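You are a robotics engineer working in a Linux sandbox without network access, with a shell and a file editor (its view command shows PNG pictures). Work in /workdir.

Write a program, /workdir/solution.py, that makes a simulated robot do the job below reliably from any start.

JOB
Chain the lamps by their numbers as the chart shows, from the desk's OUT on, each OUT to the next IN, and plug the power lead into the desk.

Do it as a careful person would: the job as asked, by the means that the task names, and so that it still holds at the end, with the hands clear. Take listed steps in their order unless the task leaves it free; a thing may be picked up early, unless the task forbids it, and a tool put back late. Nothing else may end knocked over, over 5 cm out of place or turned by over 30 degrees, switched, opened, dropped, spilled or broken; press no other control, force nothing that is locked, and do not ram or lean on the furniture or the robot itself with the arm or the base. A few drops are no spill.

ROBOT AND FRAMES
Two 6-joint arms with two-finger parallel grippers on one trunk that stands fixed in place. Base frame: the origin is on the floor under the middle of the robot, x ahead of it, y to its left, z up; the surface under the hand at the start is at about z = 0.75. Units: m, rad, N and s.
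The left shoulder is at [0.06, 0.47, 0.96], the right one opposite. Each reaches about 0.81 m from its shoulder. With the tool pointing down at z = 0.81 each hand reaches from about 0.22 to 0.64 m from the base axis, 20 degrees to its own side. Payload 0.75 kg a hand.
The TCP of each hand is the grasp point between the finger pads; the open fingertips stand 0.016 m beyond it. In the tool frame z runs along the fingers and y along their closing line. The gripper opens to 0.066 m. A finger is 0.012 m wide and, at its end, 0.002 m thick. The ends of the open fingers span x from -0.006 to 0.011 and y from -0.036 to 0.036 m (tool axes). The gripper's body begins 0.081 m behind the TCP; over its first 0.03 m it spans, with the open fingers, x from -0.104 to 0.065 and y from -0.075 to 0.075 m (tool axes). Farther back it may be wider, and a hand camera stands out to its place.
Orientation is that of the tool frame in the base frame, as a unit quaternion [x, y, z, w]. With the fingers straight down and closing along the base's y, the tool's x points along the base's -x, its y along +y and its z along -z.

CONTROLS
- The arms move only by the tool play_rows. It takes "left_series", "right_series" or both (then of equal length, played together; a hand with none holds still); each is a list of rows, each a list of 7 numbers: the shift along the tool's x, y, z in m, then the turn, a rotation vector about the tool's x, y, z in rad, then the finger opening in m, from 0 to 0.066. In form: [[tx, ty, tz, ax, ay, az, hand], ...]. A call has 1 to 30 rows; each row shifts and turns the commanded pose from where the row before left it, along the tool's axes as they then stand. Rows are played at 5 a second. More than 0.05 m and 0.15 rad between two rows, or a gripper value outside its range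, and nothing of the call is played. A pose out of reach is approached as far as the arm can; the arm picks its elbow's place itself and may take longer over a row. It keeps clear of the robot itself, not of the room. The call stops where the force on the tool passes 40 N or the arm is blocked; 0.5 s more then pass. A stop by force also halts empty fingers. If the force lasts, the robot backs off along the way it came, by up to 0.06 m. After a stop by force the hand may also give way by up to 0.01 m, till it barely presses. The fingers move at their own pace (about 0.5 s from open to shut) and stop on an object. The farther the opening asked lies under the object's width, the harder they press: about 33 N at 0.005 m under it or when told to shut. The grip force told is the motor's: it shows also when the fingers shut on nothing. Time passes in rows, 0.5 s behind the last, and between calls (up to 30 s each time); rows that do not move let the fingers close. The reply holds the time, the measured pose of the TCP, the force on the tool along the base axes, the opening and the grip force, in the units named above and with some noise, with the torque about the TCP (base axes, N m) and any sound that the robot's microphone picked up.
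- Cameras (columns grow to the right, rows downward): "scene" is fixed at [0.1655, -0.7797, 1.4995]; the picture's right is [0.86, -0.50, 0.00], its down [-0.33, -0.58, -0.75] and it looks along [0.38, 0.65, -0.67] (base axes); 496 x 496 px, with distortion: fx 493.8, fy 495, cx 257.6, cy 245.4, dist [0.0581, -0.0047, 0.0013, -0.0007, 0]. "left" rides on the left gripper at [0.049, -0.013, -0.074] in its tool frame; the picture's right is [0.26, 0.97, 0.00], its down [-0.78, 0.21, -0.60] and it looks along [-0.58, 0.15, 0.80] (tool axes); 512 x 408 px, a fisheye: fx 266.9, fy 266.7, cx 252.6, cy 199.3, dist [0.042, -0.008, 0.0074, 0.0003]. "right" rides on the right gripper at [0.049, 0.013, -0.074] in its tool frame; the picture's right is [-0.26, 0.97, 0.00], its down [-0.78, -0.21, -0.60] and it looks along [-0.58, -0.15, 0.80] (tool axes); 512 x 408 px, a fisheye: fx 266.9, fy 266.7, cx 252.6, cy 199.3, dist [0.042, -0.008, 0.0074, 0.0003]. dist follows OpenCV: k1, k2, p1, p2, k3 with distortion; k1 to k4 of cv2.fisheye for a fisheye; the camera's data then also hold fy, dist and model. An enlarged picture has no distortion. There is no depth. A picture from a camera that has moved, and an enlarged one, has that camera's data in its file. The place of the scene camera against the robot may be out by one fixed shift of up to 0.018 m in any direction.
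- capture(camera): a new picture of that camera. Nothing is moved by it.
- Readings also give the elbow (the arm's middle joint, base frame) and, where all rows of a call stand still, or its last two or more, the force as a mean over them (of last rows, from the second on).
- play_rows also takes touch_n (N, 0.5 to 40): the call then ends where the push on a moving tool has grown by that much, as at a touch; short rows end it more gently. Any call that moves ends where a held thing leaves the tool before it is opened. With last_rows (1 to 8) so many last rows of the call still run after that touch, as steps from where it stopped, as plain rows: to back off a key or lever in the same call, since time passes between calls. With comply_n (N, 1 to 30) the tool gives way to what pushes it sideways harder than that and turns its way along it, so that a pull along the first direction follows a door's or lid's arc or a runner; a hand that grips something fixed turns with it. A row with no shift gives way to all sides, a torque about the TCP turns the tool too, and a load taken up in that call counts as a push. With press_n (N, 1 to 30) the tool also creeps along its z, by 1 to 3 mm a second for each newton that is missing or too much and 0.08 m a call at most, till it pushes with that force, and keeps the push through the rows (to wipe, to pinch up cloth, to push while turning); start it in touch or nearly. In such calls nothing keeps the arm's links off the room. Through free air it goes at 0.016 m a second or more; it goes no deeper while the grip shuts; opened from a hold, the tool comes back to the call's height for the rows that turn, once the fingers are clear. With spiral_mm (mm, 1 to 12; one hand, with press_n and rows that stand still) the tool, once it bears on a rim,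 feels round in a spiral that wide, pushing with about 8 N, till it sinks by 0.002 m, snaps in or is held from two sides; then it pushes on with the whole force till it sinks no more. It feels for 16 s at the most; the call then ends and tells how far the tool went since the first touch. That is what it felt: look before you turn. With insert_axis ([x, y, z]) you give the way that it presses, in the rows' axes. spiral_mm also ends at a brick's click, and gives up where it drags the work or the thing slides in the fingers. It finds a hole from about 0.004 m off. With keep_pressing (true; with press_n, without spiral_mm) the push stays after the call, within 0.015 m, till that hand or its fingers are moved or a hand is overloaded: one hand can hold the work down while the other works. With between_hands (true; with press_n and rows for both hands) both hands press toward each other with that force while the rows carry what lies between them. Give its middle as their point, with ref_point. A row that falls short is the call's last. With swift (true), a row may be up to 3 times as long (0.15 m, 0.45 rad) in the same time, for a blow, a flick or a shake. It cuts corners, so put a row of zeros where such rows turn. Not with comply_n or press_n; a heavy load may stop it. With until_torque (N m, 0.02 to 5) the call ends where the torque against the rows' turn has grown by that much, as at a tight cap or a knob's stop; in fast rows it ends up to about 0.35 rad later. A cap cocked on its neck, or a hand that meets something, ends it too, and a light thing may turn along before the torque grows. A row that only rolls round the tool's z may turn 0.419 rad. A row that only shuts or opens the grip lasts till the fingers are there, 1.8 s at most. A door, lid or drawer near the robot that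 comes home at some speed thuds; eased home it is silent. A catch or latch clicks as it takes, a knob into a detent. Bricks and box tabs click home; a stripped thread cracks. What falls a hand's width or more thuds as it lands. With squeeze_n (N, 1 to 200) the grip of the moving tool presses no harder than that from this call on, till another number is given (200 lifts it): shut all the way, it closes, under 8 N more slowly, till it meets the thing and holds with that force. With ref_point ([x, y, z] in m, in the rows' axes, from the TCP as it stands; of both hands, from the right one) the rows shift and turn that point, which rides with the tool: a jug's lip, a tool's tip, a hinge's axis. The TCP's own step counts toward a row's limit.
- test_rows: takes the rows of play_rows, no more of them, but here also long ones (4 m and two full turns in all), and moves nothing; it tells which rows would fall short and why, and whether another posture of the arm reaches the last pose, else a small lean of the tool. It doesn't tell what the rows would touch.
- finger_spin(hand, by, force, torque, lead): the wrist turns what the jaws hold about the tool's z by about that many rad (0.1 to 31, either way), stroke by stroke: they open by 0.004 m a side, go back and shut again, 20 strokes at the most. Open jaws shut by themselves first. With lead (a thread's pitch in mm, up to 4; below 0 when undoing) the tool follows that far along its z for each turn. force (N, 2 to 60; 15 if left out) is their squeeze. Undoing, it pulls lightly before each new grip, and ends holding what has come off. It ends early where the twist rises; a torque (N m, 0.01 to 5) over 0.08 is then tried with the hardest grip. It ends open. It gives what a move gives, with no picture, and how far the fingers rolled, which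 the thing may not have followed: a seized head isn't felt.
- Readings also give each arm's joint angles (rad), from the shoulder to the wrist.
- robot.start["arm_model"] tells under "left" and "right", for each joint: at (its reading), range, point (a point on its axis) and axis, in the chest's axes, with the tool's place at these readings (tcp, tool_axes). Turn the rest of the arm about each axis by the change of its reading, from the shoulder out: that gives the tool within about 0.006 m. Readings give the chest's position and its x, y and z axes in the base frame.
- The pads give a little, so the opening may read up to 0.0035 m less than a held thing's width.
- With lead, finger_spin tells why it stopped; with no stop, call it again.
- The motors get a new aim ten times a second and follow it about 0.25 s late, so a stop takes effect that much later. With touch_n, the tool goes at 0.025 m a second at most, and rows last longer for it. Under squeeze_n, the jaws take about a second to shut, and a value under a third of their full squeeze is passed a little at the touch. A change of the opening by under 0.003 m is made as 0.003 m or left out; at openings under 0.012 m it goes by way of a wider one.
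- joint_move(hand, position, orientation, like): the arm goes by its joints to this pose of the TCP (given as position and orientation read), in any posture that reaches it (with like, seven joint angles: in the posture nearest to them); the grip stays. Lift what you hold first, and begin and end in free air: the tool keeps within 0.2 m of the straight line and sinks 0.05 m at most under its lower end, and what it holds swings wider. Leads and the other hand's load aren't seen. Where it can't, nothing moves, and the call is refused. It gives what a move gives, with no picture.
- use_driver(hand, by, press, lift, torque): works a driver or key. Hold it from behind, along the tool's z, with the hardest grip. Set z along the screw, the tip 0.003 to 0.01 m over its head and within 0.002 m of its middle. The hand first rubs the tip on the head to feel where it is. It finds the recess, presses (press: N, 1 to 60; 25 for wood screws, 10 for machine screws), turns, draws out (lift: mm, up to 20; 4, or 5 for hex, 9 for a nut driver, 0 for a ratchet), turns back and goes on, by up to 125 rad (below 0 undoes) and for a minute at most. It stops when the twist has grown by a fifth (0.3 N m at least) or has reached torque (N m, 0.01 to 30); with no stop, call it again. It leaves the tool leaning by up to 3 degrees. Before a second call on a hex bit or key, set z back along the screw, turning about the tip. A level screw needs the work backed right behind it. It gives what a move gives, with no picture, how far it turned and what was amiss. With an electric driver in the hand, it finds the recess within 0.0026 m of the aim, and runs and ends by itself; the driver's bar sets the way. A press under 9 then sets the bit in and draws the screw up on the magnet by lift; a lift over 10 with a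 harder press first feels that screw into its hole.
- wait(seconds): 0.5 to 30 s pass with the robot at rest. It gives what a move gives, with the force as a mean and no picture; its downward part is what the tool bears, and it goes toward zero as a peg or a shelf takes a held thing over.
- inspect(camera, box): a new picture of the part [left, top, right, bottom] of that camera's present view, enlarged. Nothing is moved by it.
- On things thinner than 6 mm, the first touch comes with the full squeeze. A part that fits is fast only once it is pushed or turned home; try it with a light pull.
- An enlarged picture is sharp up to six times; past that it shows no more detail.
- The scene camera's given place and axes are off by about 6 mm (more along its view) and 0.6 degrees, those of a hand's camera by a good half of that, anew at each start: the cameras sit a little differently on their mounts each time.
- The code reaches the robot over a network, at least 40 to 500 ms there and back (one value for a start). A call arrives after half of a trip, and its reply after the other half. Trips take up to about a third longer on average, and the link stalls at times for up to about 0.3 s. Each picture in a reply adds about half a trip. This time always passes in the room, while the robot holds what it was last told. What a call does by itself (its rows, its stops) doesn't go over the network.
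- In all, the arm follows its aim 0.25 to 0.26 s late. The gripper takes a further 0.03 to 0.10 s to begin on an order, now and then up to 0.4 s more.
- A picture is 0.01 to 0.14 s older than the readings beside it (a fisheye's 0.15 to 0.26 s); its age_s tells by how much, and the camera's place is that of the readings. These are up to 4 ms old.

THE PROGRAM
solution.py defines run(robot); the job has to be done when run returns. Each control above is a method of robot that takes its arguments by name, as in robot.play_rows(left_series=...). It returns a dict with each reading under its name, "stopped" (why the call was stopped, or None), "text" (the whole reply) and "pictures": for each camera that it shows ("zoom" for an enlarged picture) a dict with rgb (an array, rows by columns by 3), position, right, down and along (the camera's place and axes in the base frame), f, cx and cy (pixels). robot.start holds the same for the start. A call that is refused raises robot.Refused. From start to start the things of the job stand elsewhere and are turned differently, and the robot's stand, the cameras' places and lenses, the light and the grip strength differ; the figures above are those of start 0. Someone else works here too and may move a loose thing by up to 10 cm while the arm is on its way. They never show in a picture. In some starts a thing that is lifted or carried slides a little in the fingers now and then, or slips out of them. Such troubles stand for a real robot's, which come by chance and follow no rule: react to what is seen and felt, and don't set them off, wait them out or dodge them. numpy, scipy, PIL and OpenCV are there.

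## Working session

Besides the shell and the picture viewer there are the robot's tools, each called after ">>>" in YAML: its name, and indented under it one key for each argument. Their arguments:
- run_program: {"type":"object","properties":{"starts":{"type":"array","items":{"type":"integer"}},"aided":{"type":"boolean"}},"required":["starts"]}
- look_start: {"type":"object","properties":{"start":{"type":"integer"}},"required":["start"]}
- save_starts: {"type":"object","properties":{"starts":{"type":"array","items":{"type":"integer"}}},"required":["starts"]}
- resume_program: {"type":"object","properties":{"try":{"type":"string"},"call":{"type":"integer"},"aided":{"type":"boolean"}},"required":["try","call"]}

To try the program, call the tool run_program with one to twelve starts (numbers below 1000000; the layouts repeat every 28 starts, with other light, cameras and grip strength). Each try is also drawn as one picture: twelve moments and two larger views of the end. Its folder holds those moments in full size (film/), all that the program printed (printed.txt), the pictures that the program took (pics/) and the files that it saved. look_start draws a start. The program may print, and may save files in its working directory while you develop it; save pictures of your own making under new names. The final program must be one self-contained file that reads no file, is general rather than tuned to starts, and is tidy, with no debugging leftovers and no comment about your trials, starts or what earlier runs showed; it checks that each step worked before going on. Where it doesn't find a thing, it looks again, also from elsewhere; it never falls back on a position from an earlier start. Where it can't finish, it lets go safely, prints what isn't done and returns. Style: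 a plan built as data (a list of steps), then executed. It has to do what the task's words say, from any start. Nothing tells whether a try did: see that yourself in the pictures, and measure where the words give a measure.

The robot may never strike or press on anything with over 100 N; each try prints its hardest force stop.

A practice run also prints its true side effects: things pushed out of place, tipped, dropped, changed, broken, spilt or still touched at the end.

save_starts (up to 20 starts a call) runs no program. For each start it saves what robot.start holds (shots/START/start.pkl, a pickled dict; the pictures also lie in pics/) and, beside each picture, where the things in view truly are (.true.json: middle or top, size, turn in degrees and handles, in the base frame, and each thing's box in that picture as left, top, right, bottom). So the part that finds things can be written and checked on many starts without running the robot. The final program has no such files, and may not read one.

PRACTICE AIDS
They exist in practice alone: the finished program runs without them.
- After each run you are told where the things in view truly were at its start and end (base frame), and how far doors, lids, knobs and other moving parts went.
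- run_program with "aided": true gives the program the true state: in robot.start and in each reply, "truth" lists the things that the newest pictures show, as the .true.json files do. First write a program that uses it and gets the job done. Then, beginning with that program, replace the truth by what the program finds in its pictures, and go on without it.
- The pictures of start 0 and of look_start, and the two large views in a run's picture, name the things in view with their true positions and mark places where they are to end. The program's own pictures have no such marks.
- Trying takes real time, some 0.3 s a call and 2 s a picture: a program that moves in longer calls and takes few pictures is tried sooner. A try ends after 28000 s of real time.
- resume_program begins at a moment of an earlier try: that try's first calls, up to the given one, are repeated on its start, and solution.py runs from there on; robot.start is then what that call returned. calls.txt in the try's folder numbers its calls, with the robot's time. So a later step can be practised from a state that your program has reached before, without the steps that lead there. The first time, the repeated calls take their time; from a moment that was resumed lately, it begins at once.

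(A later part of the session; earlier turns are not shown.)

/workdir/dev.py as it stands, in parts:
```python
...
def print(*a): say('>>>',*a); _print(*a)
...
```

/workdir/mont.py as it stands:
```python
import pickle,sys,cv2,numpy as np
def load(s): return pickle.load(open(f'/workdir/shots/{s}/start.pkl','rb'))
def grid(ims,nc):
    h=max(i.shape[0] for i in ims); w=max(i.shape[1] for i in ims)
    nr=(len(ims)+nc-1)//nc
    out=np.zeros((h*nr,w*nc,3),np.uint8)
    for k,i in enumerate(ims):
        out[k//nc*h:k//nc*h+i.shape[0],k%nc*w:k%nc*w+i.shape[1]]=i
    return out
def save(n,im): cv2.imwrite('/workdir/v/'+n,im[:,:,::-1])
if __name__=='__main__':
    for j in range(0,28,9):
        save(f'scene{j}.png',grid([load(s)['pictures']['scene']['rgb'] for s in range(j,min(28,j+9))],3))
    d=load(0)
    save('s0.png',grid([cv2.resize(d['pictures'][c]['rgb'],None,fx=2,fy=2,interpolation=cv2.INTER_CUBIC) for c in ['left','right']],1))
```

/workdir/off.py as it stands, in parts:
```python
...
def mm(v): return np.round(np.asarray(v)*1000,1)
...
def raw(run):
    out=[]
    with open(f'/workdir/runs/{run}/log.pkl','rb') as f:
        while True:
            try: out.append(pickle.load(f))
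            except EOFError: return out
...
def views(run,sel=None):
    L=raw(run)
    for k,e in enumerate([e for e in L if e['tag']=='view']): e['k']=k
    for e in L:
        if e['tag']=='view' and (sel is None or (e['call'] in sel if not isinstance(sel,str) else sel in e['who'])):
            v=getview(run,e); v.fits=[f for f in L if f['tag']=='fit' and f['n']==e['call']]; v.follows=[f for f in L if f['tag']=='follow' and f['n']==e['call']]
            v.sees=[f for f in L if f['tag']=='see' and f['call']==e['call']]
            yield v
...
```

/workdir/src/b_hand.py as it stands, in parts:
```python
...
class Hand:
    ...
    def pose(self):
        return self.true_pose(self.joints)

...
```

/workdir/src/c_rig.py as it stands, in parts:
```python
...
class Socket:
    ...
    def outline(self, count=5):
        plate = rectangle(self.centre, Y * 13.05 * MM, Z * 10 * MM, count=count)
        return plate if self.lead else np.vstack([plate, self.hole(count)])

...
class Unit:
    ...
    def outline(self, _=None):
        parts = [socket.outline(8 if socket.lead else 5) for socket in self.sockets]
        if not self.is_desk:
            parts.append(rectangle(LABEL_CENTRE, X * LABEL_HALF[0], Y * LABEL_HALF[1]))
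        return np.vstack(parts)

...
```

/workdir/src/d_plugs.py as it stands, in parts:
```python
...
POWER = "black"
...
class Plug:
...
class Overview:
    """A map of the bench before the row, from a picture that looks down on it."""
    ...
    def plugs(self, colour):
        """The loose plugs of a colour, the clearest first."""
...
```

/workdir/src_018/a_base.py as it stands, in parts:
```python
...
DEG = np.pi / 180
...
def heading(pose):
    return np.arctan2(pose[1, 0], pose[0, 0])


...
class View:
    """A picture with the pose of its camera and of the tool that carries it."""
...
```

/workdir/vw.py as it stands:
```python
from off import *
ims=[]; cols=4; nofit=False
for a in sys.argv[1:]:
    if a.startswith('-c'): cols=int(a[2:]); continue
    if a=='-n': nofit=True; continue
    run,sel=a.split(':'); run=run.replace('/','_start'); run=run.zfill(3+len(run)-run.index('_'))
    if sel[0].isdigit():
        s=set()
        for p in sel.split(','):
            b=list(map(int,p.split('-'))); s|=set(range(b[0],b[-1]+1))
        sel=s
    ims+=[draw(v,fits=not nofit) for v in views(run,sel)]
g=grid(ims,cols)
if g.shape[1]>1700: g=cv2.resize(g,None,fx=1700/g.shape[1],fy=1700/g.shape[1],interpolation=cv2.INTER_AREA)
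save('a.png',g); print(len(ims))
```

View /workdir/v/a.png

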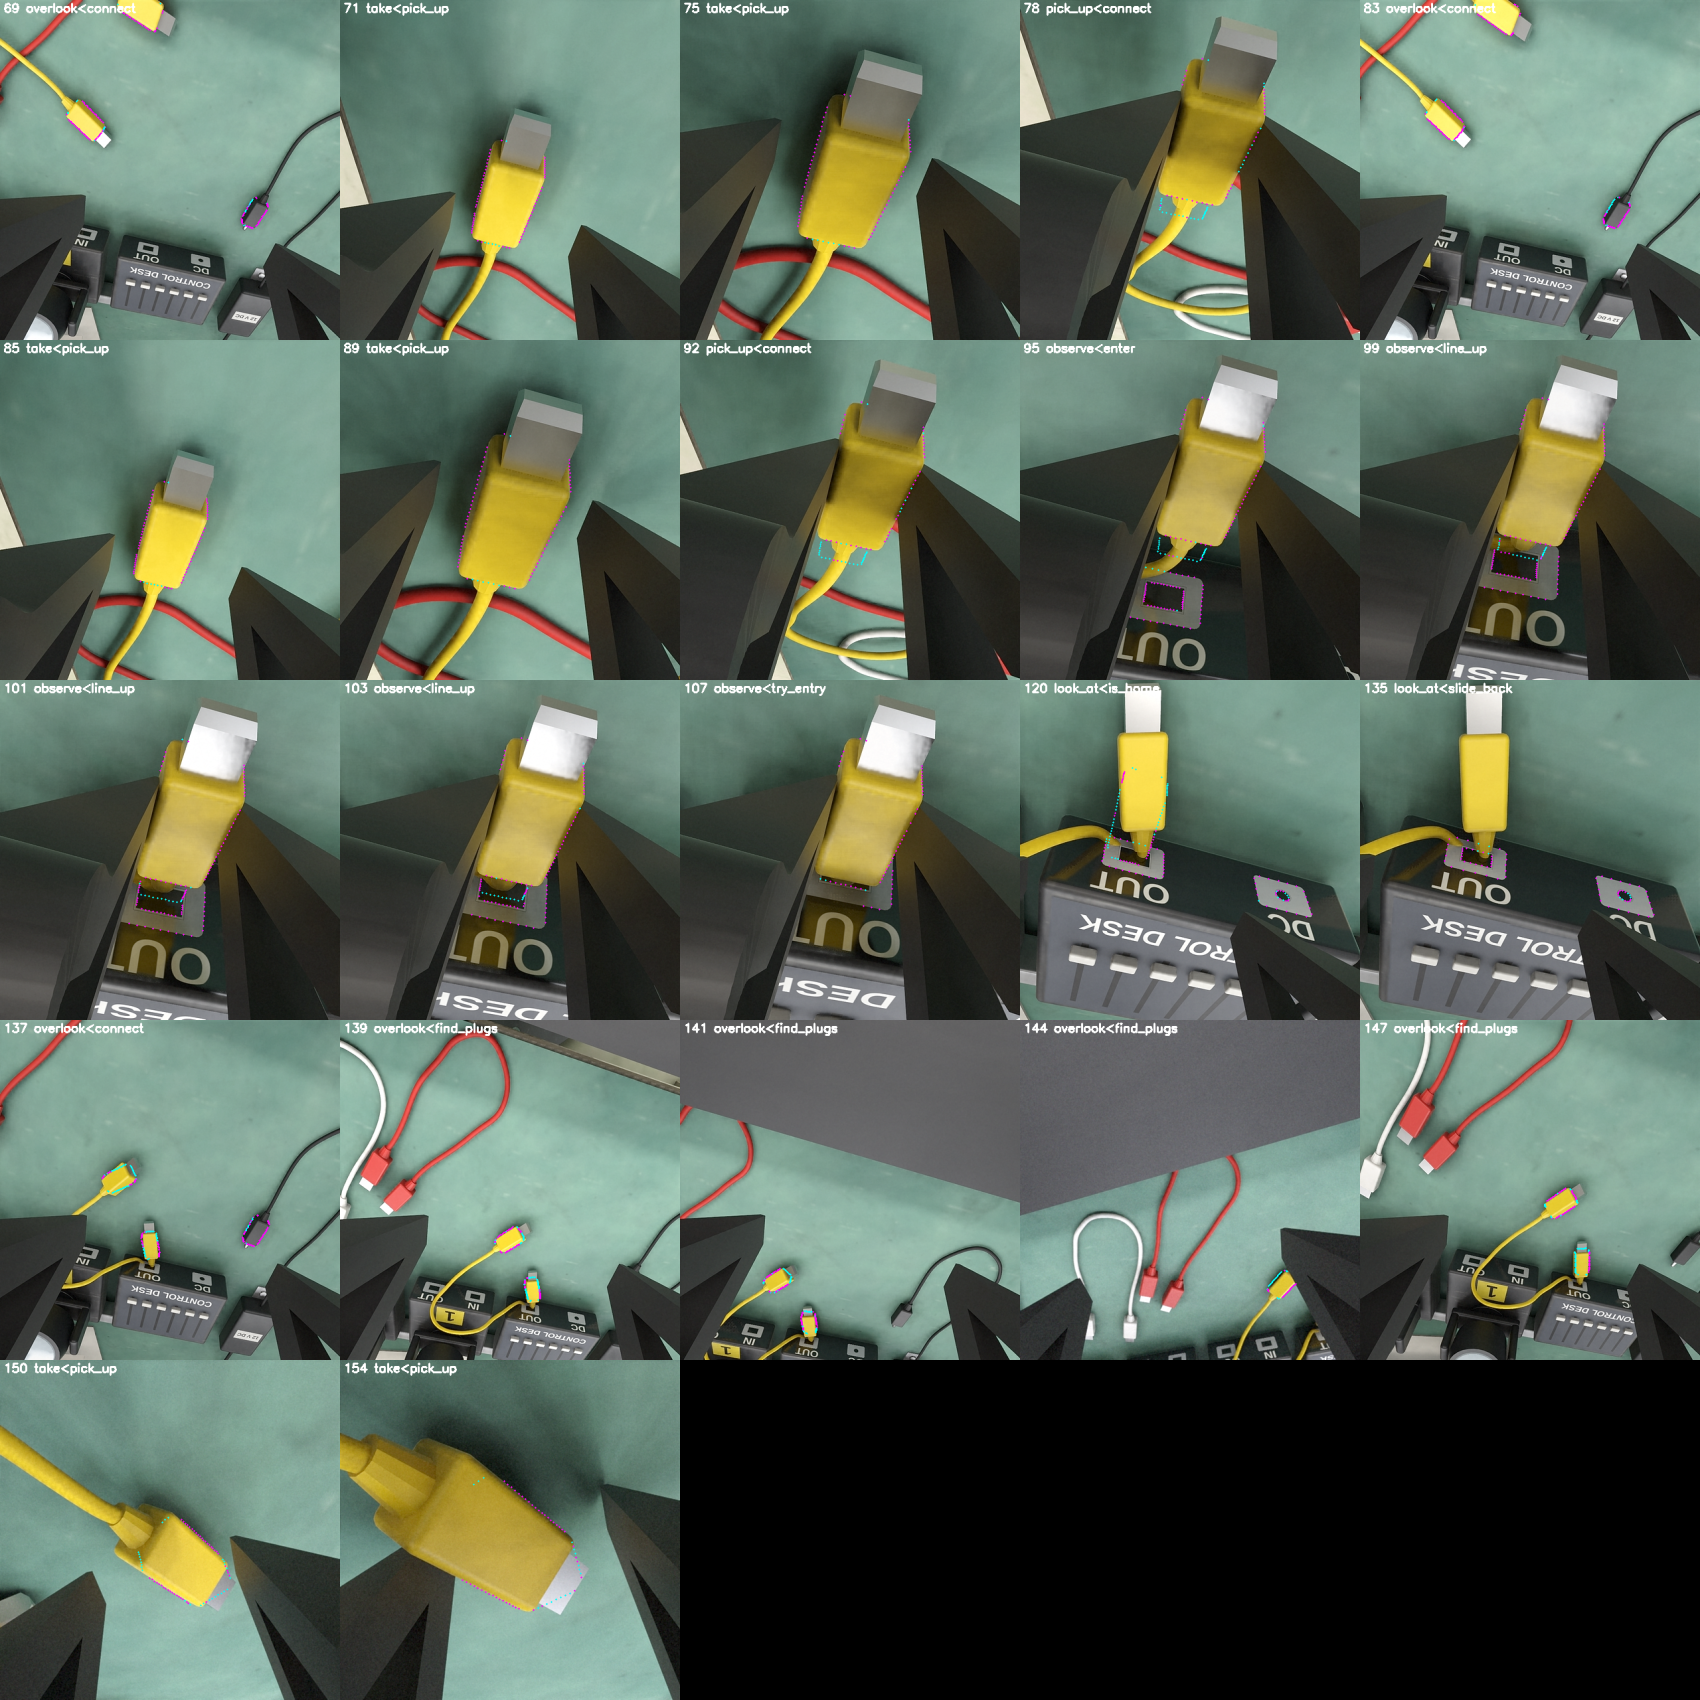

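```bash
cd /workdir && python3 vw.py 19/7:184-236,256-272 -c5; cat runs/019_start3/trace.txt | cut -c1-200 | grep -v "lamps\|over \|  see \|slide" | grep -B12 -A8 "40 N" | head -70
```

```text
22
 112   115   press 5 [2.2 0.8 1.3] F [-13.5 -10.1   1.9] lag [ 18.3 -16.2   1.9] 
 114   117   press 8 [4.3 1.7 1.2] F [-18.9 -12.7   3.8] lag [ 28.6 -26.2   5.4] 
 115   118   press 10 [5.1 1.7 1.1] F [-23.6 -14.2   3.4] lag [ 37.  -32.9   6.9] 
 116   119    !! None snap []
 116   119   press 12 [8.9 1.4 1.3] F [-16.8  -5.3   1. ] lag [ 40.7 -39.4   8.3] 
 121   124    out 2.5   -2.7    0.2    2.1 |   1.1   2.5   0.2
 123   125    out 2.8   -3.1   -0.3    2.7 |  -0.5   4.7   0.1
 125   126    out 2.1   -3.3    0.4    2.6 |   1.2   3.1  -0.2
 134   136   press 12 [14.9 -3.3 -0.6] F [-21.1  -8.8   3.8] lag [ 43.2 -40.5   8.5] 
 135   137   press 14 [15.1 -2.7 -0.6] F [-27.6 -12.8   3.1] lag [ 49.8 -48.1   9.7] 
 136   138   press 16 [15.1 -2.6 -0.6] F [-25.  -10.1   5.2] lag [ 51.9 -47.6  12.1] 
 137   139   press 19 [15.2 -2.4 -0.6] F [-26.4 -11.2   3.6] lag [ 52.1 -44.   16.1] 
 138   140    !! stopped in row 1 (right hand): the force on the tool passed its limit at 40 N (the readings are from after the stop); the commanded pose is now the measured one None []
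 138   140   press 22 [15.2 -2.7 -0.3] F [-1.  -2.1  2.2] lag [ 53.3 -40.8  19.8] 
 141   143 HOME lamp 1's IN clicked unit  554.9  -48.2  750.0 |   0.0   0.0  -0.0
 152   154 pick right tilt 30 skew 0 along -17  red(442,-93,21,0.96) gap 15.9 seat   -0.8   -0.7   -2.7 |  -0.1   0.0  -0.3
 162   164   press 5 [2.  0.3 0. ] F [-13.   -8.2   2.1] lag [ 15.1 -14.8  -0.3] 
 164   166   press 8 [ 5.1 -0.8  0.2] F [-11.2  -3.3   0.2] lag [ 22.2 -22.2   2.1] 
 165   167   press 10 [ 6.4 -0.7  0.2] F [-19.3  -8.3   1.8] lag [ 29.5 -29.1   3.3] 
 166   168   press 12 [ 7.  -0.6 -0. ] F [-21.9  -9.8   3.6] lag [ 35.5 -35.    5.1] 
 167   169   press 14 [ 7.9 -0.7  0. ] F [-24.3 -10.1   2.6] lag [ 40.6 -40.8   6.2] 
--
 493   471 HOME lamp 2's OUT clicked unit  556.5 -309.1  750.0 |   0.0   0.0   0.1
 495   472    out 0.6   -1.7    0.6    1.5 |   2.9   2.1  -2.1
 495   472 HOME lamp 2's IN clicked unit  558.6 -308.0  750.0 |   0.0   0.0   0.1
 497   474    out 0.5   -1.5   -0.0    1.6 |   1.9   1.9  -0.0
 497   474 HOME lamp 1's OUT clicked unit  560.2  -52.7  750.0 |   0.0   0.0  -0.0
 499   476    out 2.7   -3.2    0.5    2.5 |   1.1   2.1  -0.1
 501   477    out 2.1   -2.8   -0.3    2.6 |  -0.5   4.6  -0.1
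 503   478    out 2.3   -3.7    0.7    2.9 |   1.3   2.7  -0.5
 512   488   press 12 [11.8  0.6 -0.3] F [-17.5  -3.1   3.3] lag [ 42.5 -42.8   5.3] 
 513   488   press 14 [11.9  0.6 -0.3] F [-27.7 -13.1   2.7] lag [ 49.3 -49.6   6.2] 
 514   489   press 16 [12.   0.7 -0.3] F [-30.4 -15.8   2.5] lag [ 51.  -49.5   8.6] 
 515   490   press 19 [12.   1.1 -0.5] F [-17.8   0.5   3.5] lag [ 51.5 -45.9  12.8] 
 516   491    !! stopped in row 1 (right hand): the force on the tool passed its limit at 40 N (the readings are from after the stop); the commanded pose is now the measured one None []
 516   491   press 22 [11.9  0.7 -0.2] F [-3.4 -3.5  2.5] lag [ 52.5 -42.5  16.2] 
 519   494 HOME lamp 1's IN clicked unit  558.3  -52.3  750.0 |   0.0   0.0   0.1
 522   500    out 0.9   -2.0   -0.0    1.9 |  -1.8   2.6  -0.1
 522   500 HOME the desk's OUT clicked unit  556.2   92.6  750.0 |   0.0   0.0  -0.2
 533   511 pick left tilt 18 skew 0 along -17  bla(470,150,1,1.00) gap 15.9 seat    1.1    0.4    1.2 |   0.6   0.1  -0.1
 545   522   press 5 [ 1.6  0.7 -0. ] F [-15.1   7.4   3.8] lag [14.1 14.5  0.9] 
 547   523   press 8 [4.  1.5 0.4] F [-18.1   7.5   3.3] lag [21.1 22.9  2.9] 
 548   524   press 10 [4.6 1.4 0.3] F [-22.2   8.7   4.6] lag [26.5 27.9  4.4] 
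```

View /workdir/v/a.png

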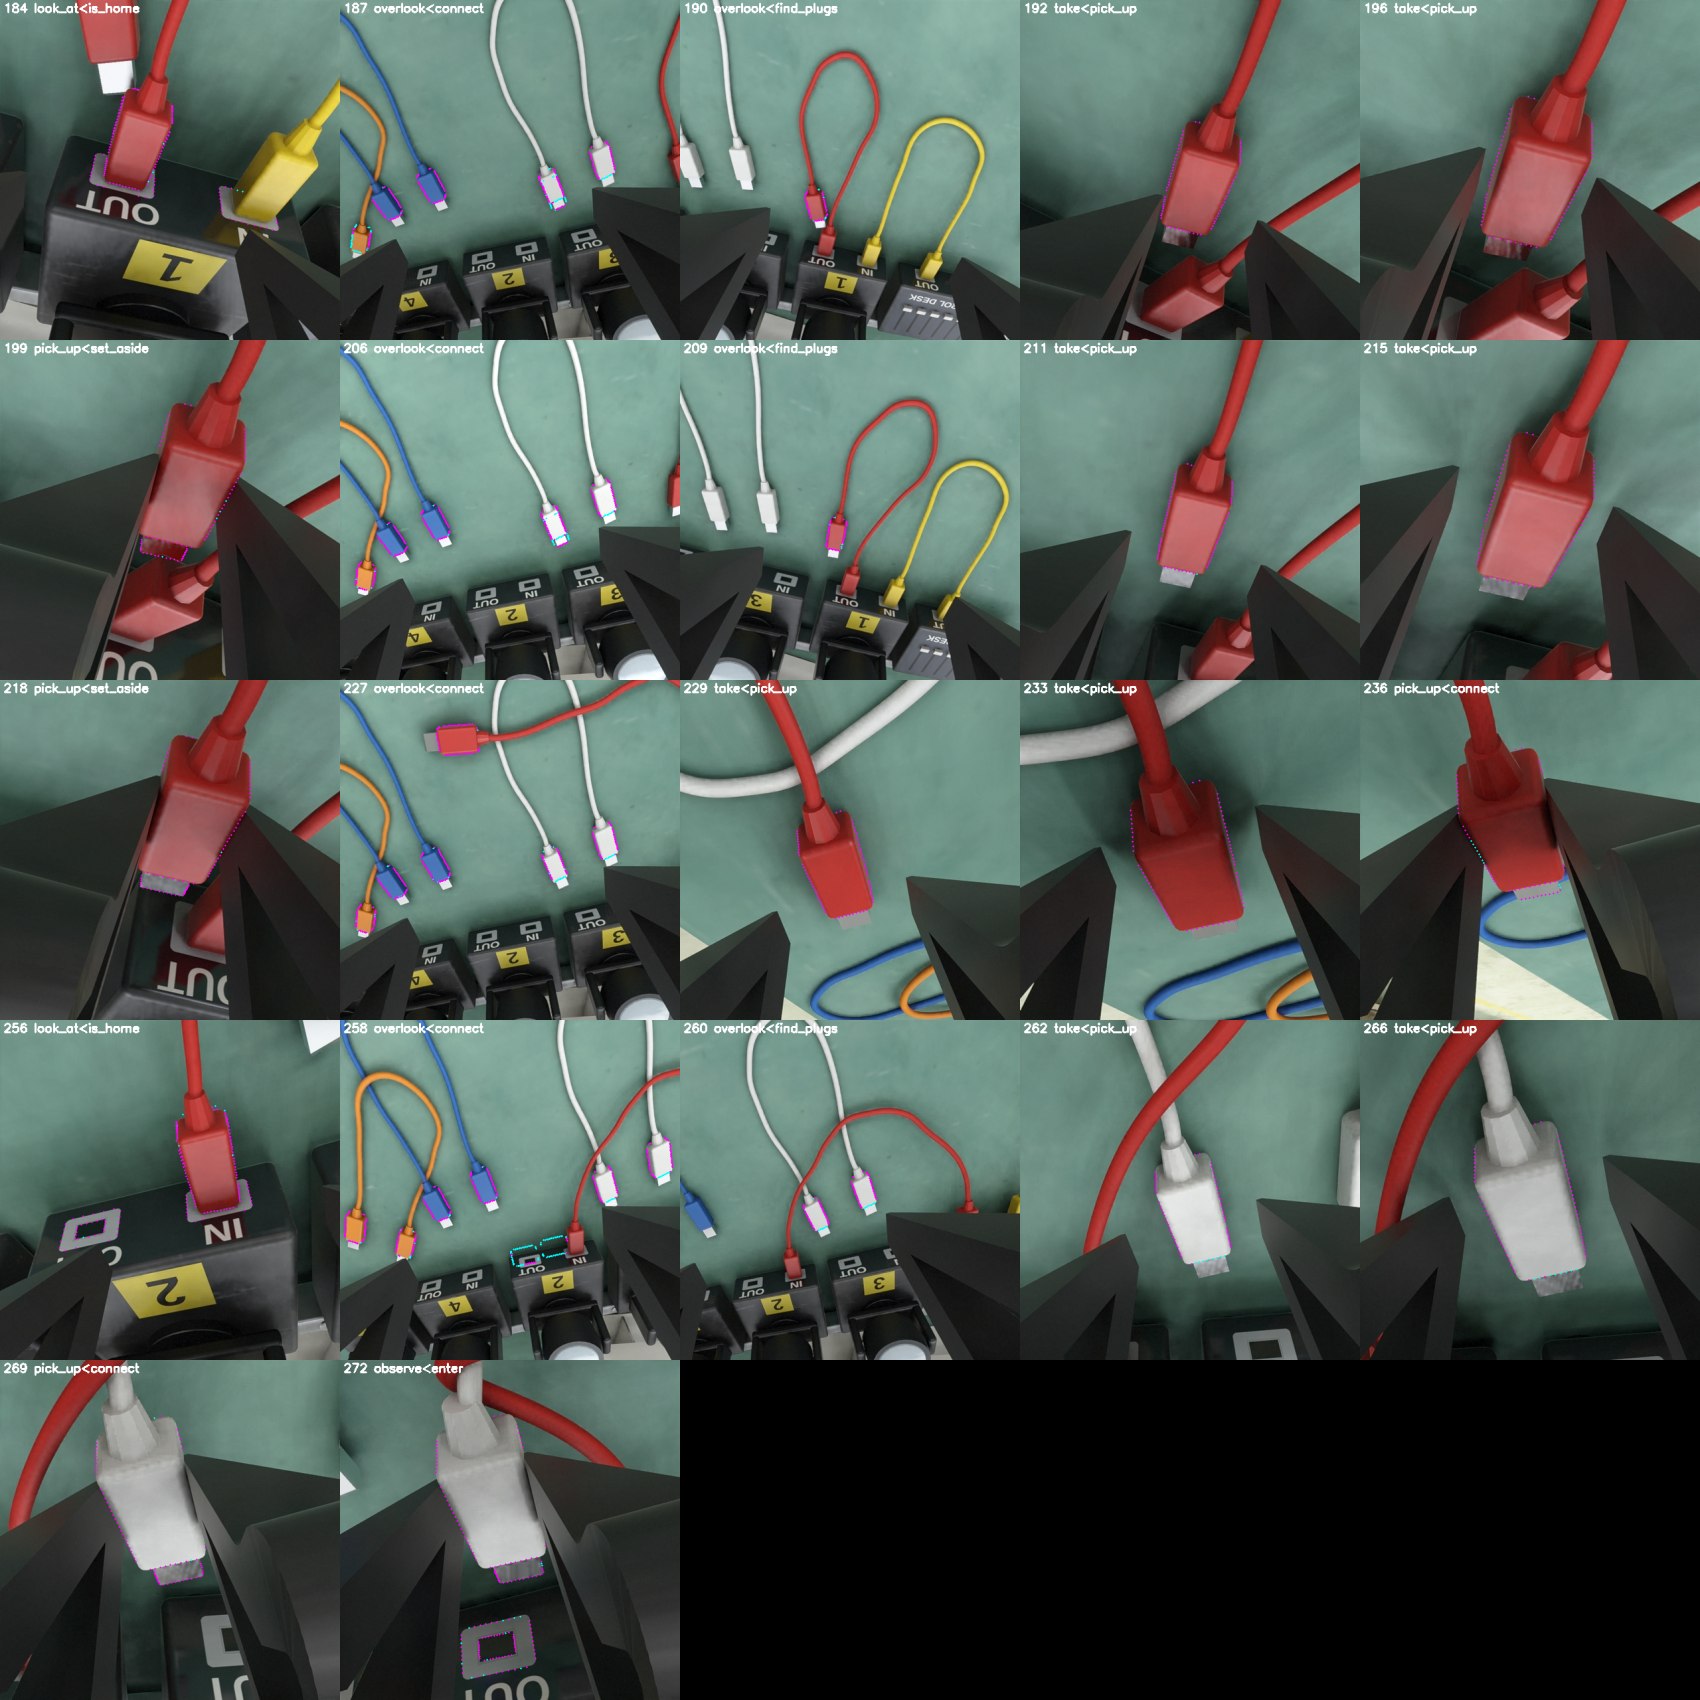

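```bash
cd /workdir && cat > e18.py <<'E'
from off import *
run=sys.argv[1]; a,b=int(sys.argv[2]),int(sys.argv[3])
for e in raw(run):
    if e['tag']=='call' and a<=e['call']<=b:
        print(e['call'],e['hand'],'n',e['n'],mm(e['pose'][:3,3]),'z',e['pose'][:3,2],'F',e['F'],'T',e['T'],'gap',mm(e['gap']),'q',e['q'],'lag',e['aim']-e['q'],e['stopped'] and e['stopped'][:40])
E
python3 e18.py 019_start7 192 204; ls runs/019_start7/film; python3 -c "
import pickle;s=pickle.load(open('shots/7/start.pkl','rb'));print(s['arm_model']['left']['range'],s['arm_model']['right']['range'])"
```

```text
193 left n 3 [492.7 102.9 791.5] z [ 0.28  0.12 -0.95] F [-8.4  8.6  2.5] T [0.21 0.05 0.  ] gap 24.9 q [ 0.8   0.88  1.11 -0.33  1.01  1.28] lag [ 0.   -0.    0.    0.   -0.01  0.  ] None
194 left n 2 [490.9 100.4 786.5] z [ 0.29  0.12 -0.95] F [ 1.5 -1.8  3.2] T [0.07 0.13 0.06] gap 24.9 q [ 0.8   0.89  1.11 -0.34  1.    1.29] lag [ 0.   -0.    0.01  0.   -0.01 -0.  ] None
195 left n 3 [490.  101.3 776.7] z [ 0.29  0.12 -0.95] F [-2.3  1.7  3. ] T [0.09 0.13 0.07] gap 24.9 q [ 0.8   0.9   1.12 -0.33  0.98  1.3 ] lag [-0.    0.01  0.01  0.   -0.01  0.  ] None
197 left n 1 [489.9 101.3 776.3] z [ 0.29  0.12 -0.95] F [-5.2  4.5  3.7] T [-0.14 -0.12  0.  ] gap 15.8 q [ 0.8   0.91  1.12 -0.34  0.98  1.29] lag [-0.    0.    0.01  0.   -0.01  0.  ] None
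198 left n 3 [486.4 104.7 785.5] z [ 0.26  0.14 -0.95] F [  3.2  -3.6 -10.6] T [-0.15 -0.05 -0.11] gap 15.8 q [ 0.8   0.89  1.11 -0.32  1.03  1.26] lag [ 0.   -0.05  0.   -0.   -0.01  0.01] None
200 left n 21 [471.6  96.4 782.1] z [ 0.24  0.12 -0.96] F [-4.8  5.8 -0.5] T [-0.19 -0.04  0.02] gap 15.8 q [ 0.82  0.88  1.14 -0.3   1.01  1.03] lag [ 0.19  0.28 -0.58  0.54  0.16 -1.93] stopped in row 5 (left hand): the force 
201 left n 1 [471.9  96.2 783.2] z [ 0.25  0.12 -0.96] F [ 0.3 -1.6 -0.8] T [0.12 0.08 0.07] gap 15.8 q [ 0.83  0.88  1.15 -0.31  1.01  1.04] lag [-0.   -0.01  0.    0.01 -0.   -0.01] None
202 left n 1 [472.4  95.6 783.3] z [ 0.25  0.12 -0.96] F [ 4.5 -4.7 -1.8] T [0.12 0.14 0.05] gap 26.0 q [ 0.83  0.88  1.14 -0.31  1.01  1.04] lag [-0.   -0.01  0.    0.01  0.   -0.01] None
203 left n 4 [463.   95.3 822.1] z [ 0.26  0.13 -0.96] F [ 9.  -9.9 -4.4] T [-0.01  0.03  0.03] gap 26.0 q [ 0.84  0.79  1.17 -0.3   1.07  1.03] lag [-0.   -0.02  0.01  0.01  0.   -0.  ] None
204 left n 10 [ 296.5  402.2 1003.9] z [ 0.02 -0.02 -1.  ] F [ 5.6 -1.9  1.3] T [ 0.01 -0.13 -0.03] gap 26.0 q [ 0.28 -0.39  2.17  0.02  1.28  0.22] lag [ 0.01  0.01 -0.01 -0.01  0.01  0.01] None
00_0s.png
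01_37s.png
02_61s.png
03_95s.png
04_135s.png
05_189s.png
06_243s.png
07_336s.png
08_462s.png
09_599s.png
10_665s.png
11_777s.png
[[-3.05433, 3.05433], [-1.81514, 1.22173], [0.0, 0.0], [0.03491, 3.10669], [-3.05433, 3.05433], [-1.8326, 2.19911], [-3.05433, 3.05433]] [[-3.05433, 3.05433], [-1.81514, 1.22173], [0.0, 0.0], [0.03491, 3.10669], [-3.05433, 3.05433], [-1.8326, 2.19911], [-3.05433, 3.05433]]
```

```bash
cd /workdir && cat > e19.py <<'E'
from off import *
import re
for run in sorted(os.path.basename(r) for r in glob.glob('runs/01[89]_*')):
    L=raw(run); out=[]
    picks={int(l.split()[0]):re.search(r'(yel|red|whi|blu|ora|bla)\(',l).group(1) for l in open(f'runs/{run}/trace.txt') if ' pick ' in l}
    for e in L:
        if e['tag']=='view' and e['who'].startswith('pick_up'):
            f=[f for f in L if f['tag']=='fit' and f['n']==e['call']][-1]
            c=picks.get(e['call']) or picks.get(e['call']+2)
            v=View.__new__(View); v.pose=f['cam']
            p=Plug(POWER if c=='bla' else 'red',f['pose']); nb=len(p.outline(v,f['pose']))
            a,s=f['agree'][nb:],f['vis'][nb:]
            out.append('%s%d:%d/%d'%(c,e['call'],a.sum(),s.sum()))
    print(run,' '.join(out))
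E
python3 e19.py
```

```text
018_start0 yel65:25/26 yel97:26/26 red131:19/19 red168:26/27 whi206:16/22 whi245:22/25 blu278:23/27 blu311:25/27 ora346:25/26 ora381:22/26 bla443:8/8
018_start1 yel63:23/27 yel99:17/17 red144:13/13 red198:24/24 blu248:27/27 whi267:22/25 whi269:28/28 whi322:0/0 whi342:10/23 whi376:1/21 blu418:25/26 blu451:27/28 ora486:26/26 ora522:26/27 bla580:11/12
018_start4 yel63:25/25 yel99:23/25 red130:14/15 red167:17/17 blu199:26/27 whi216:28/28 whi249:18/18 blu283:15/15 blu315:21/27 ora348:25/27 ora386:25/28 ora618:23/27 bla679:8/8
018_start5 yel63:3/28 yel136:25/28 yel168:26/28 red204:23/27 whi237:25/25 red256:26/27 whi298:29/29 whi336:25/26 whi338:22/23 blu380:25/26 blu413:16/16 ora448:25/26 ora505:24/25 ora727:24/25 bla811:10/12
018_start6 yel63:23/27 yel99:13/13 red134:26/28 red172:27/29 red232:25/29 whi279:24/28 whi319:23/23 blu355:13/13 blu395:23/28 ora428:23/26 ora464:25/28 bla552:9/10
018_start8 yel63:25/26 yel100:18/18 red136:12/12 red173:25/25 blu207:27/28 whi237:14/15 whi239:20/20 whi258:28/28 whi300:11/14 blu333:27/27 blu369:26/28 ora405:21/26 ora441:26/28 ora536:32/34 ora559:21/36 ora590:32/35 ora613:28/33 ora655:24/34
019_start3 yel63:10/10 yel96:16/16 red152:18/18 red186:25/27 blu223:27/28 whi242:25/28 whi281:27/27 blu314:27/29 blu347:25/28 ora391:27/27 ora451:25/27 bla533:4/4
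019_start4 yel63:24/24 yel98:22/24 red128:15/15 red165:10/10 blu200:26/27 whi217:26/29 whi249:18/18 blu332:12/14 blu365:25/28 ora403:25/28 ora457:25/28 bla519:5/5
019_start5 yel78:2/28 yel92:2/29
019_start7 yel78:24/26 red112:24/25 yel129:26/26 red162:26/26 red199:27/28 red218:26/26 red236:11/13 whi269:28/28 whi354:4/10 whi453:0/0 blu488:15/16 blu526:27/28 ora559:25/29 ora594:26/29 bla670:9/9
019_start8 yel78:25/27 yel116:19/19 red147:14/14 whi181:1/33 red200:28/28 whi235:25/29 whi304:1/1 blu342:27/27 blu375:25/27 ora408:25/26 ora484:24/27
019_start9 yel63:23/23 yel93:1/10 red125:19/19 red143:11/12 red180:19/21 whi216:21/25 whi268:21/21 blu332:22/26 blu364:24/27 ora400:26/26 ora454:23/27 bla549:7/7
```

```bash
cd /workdir && grep -n "over whi" runs/019_start8/trace.txt | head -12; cat > e20.py <<'E'
from off import *
v=next(views('019_start8',{172}))
o=Overview(v,.547)
print([(mm(p.pose[:2,3]),heading(p.pose)/DEG,p.quality) for p in o.plugs('white')])
im=np.dstack([o.layers['white'],o.layers['bench'],o.layers['red']])*255
im=cv2.resize(im[::-1,::-1].astype(np.uint8),None,fx=4,fy=4,interpolation=cv2.INTER_NEAREST)
save('a.png',im)
E
python3 e20.py; python3 vw.py 18/1:322,342,376 19/9:93 19/7:354,453; cp v/a.png v/b.png; python3 e20.py
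```

```text
25:  47    49    over whi(505,-113,14,0.88) whi(519,-168,15,0.85)
28:  49    52    over whi(517,-177,14,0.92) whi(503,-123,13,0.85)
75: 138   145    over whi(503,-104,17,0.81)
91: 172   182    over whi(507,-119,13,0.86) whi(493,-180,-165,0.68)
98: 189   209    over whi(505,-119,-1,0.86) whi(526,-147,4,0.81)
117: 224   245    over whi(500,-120,-2,0.87) whi(512,-149,6,0.58)
118: 226   247    over whi(506,-115,-1,0.83) whi(527,-143,6,0.83)
152: 295   311    over whi(502,-115,29,0.96)
[(array([ 507.3, -119.3]), np.float64(13.52612031545552), np.float64(0.855072463768116)), (array([ 522.6, -173.4]), np.float64(14.634654186499297), np.float64(0.8055555555555556))]
6
[(array([ 507.3, -119.3]), np.float64(13.52612031545552), np.float64(0.855072463768116)), (array([ 522.6, -173.4]), np.float64(14.634654186499297), np.float64(0.8055555555555556))]
```

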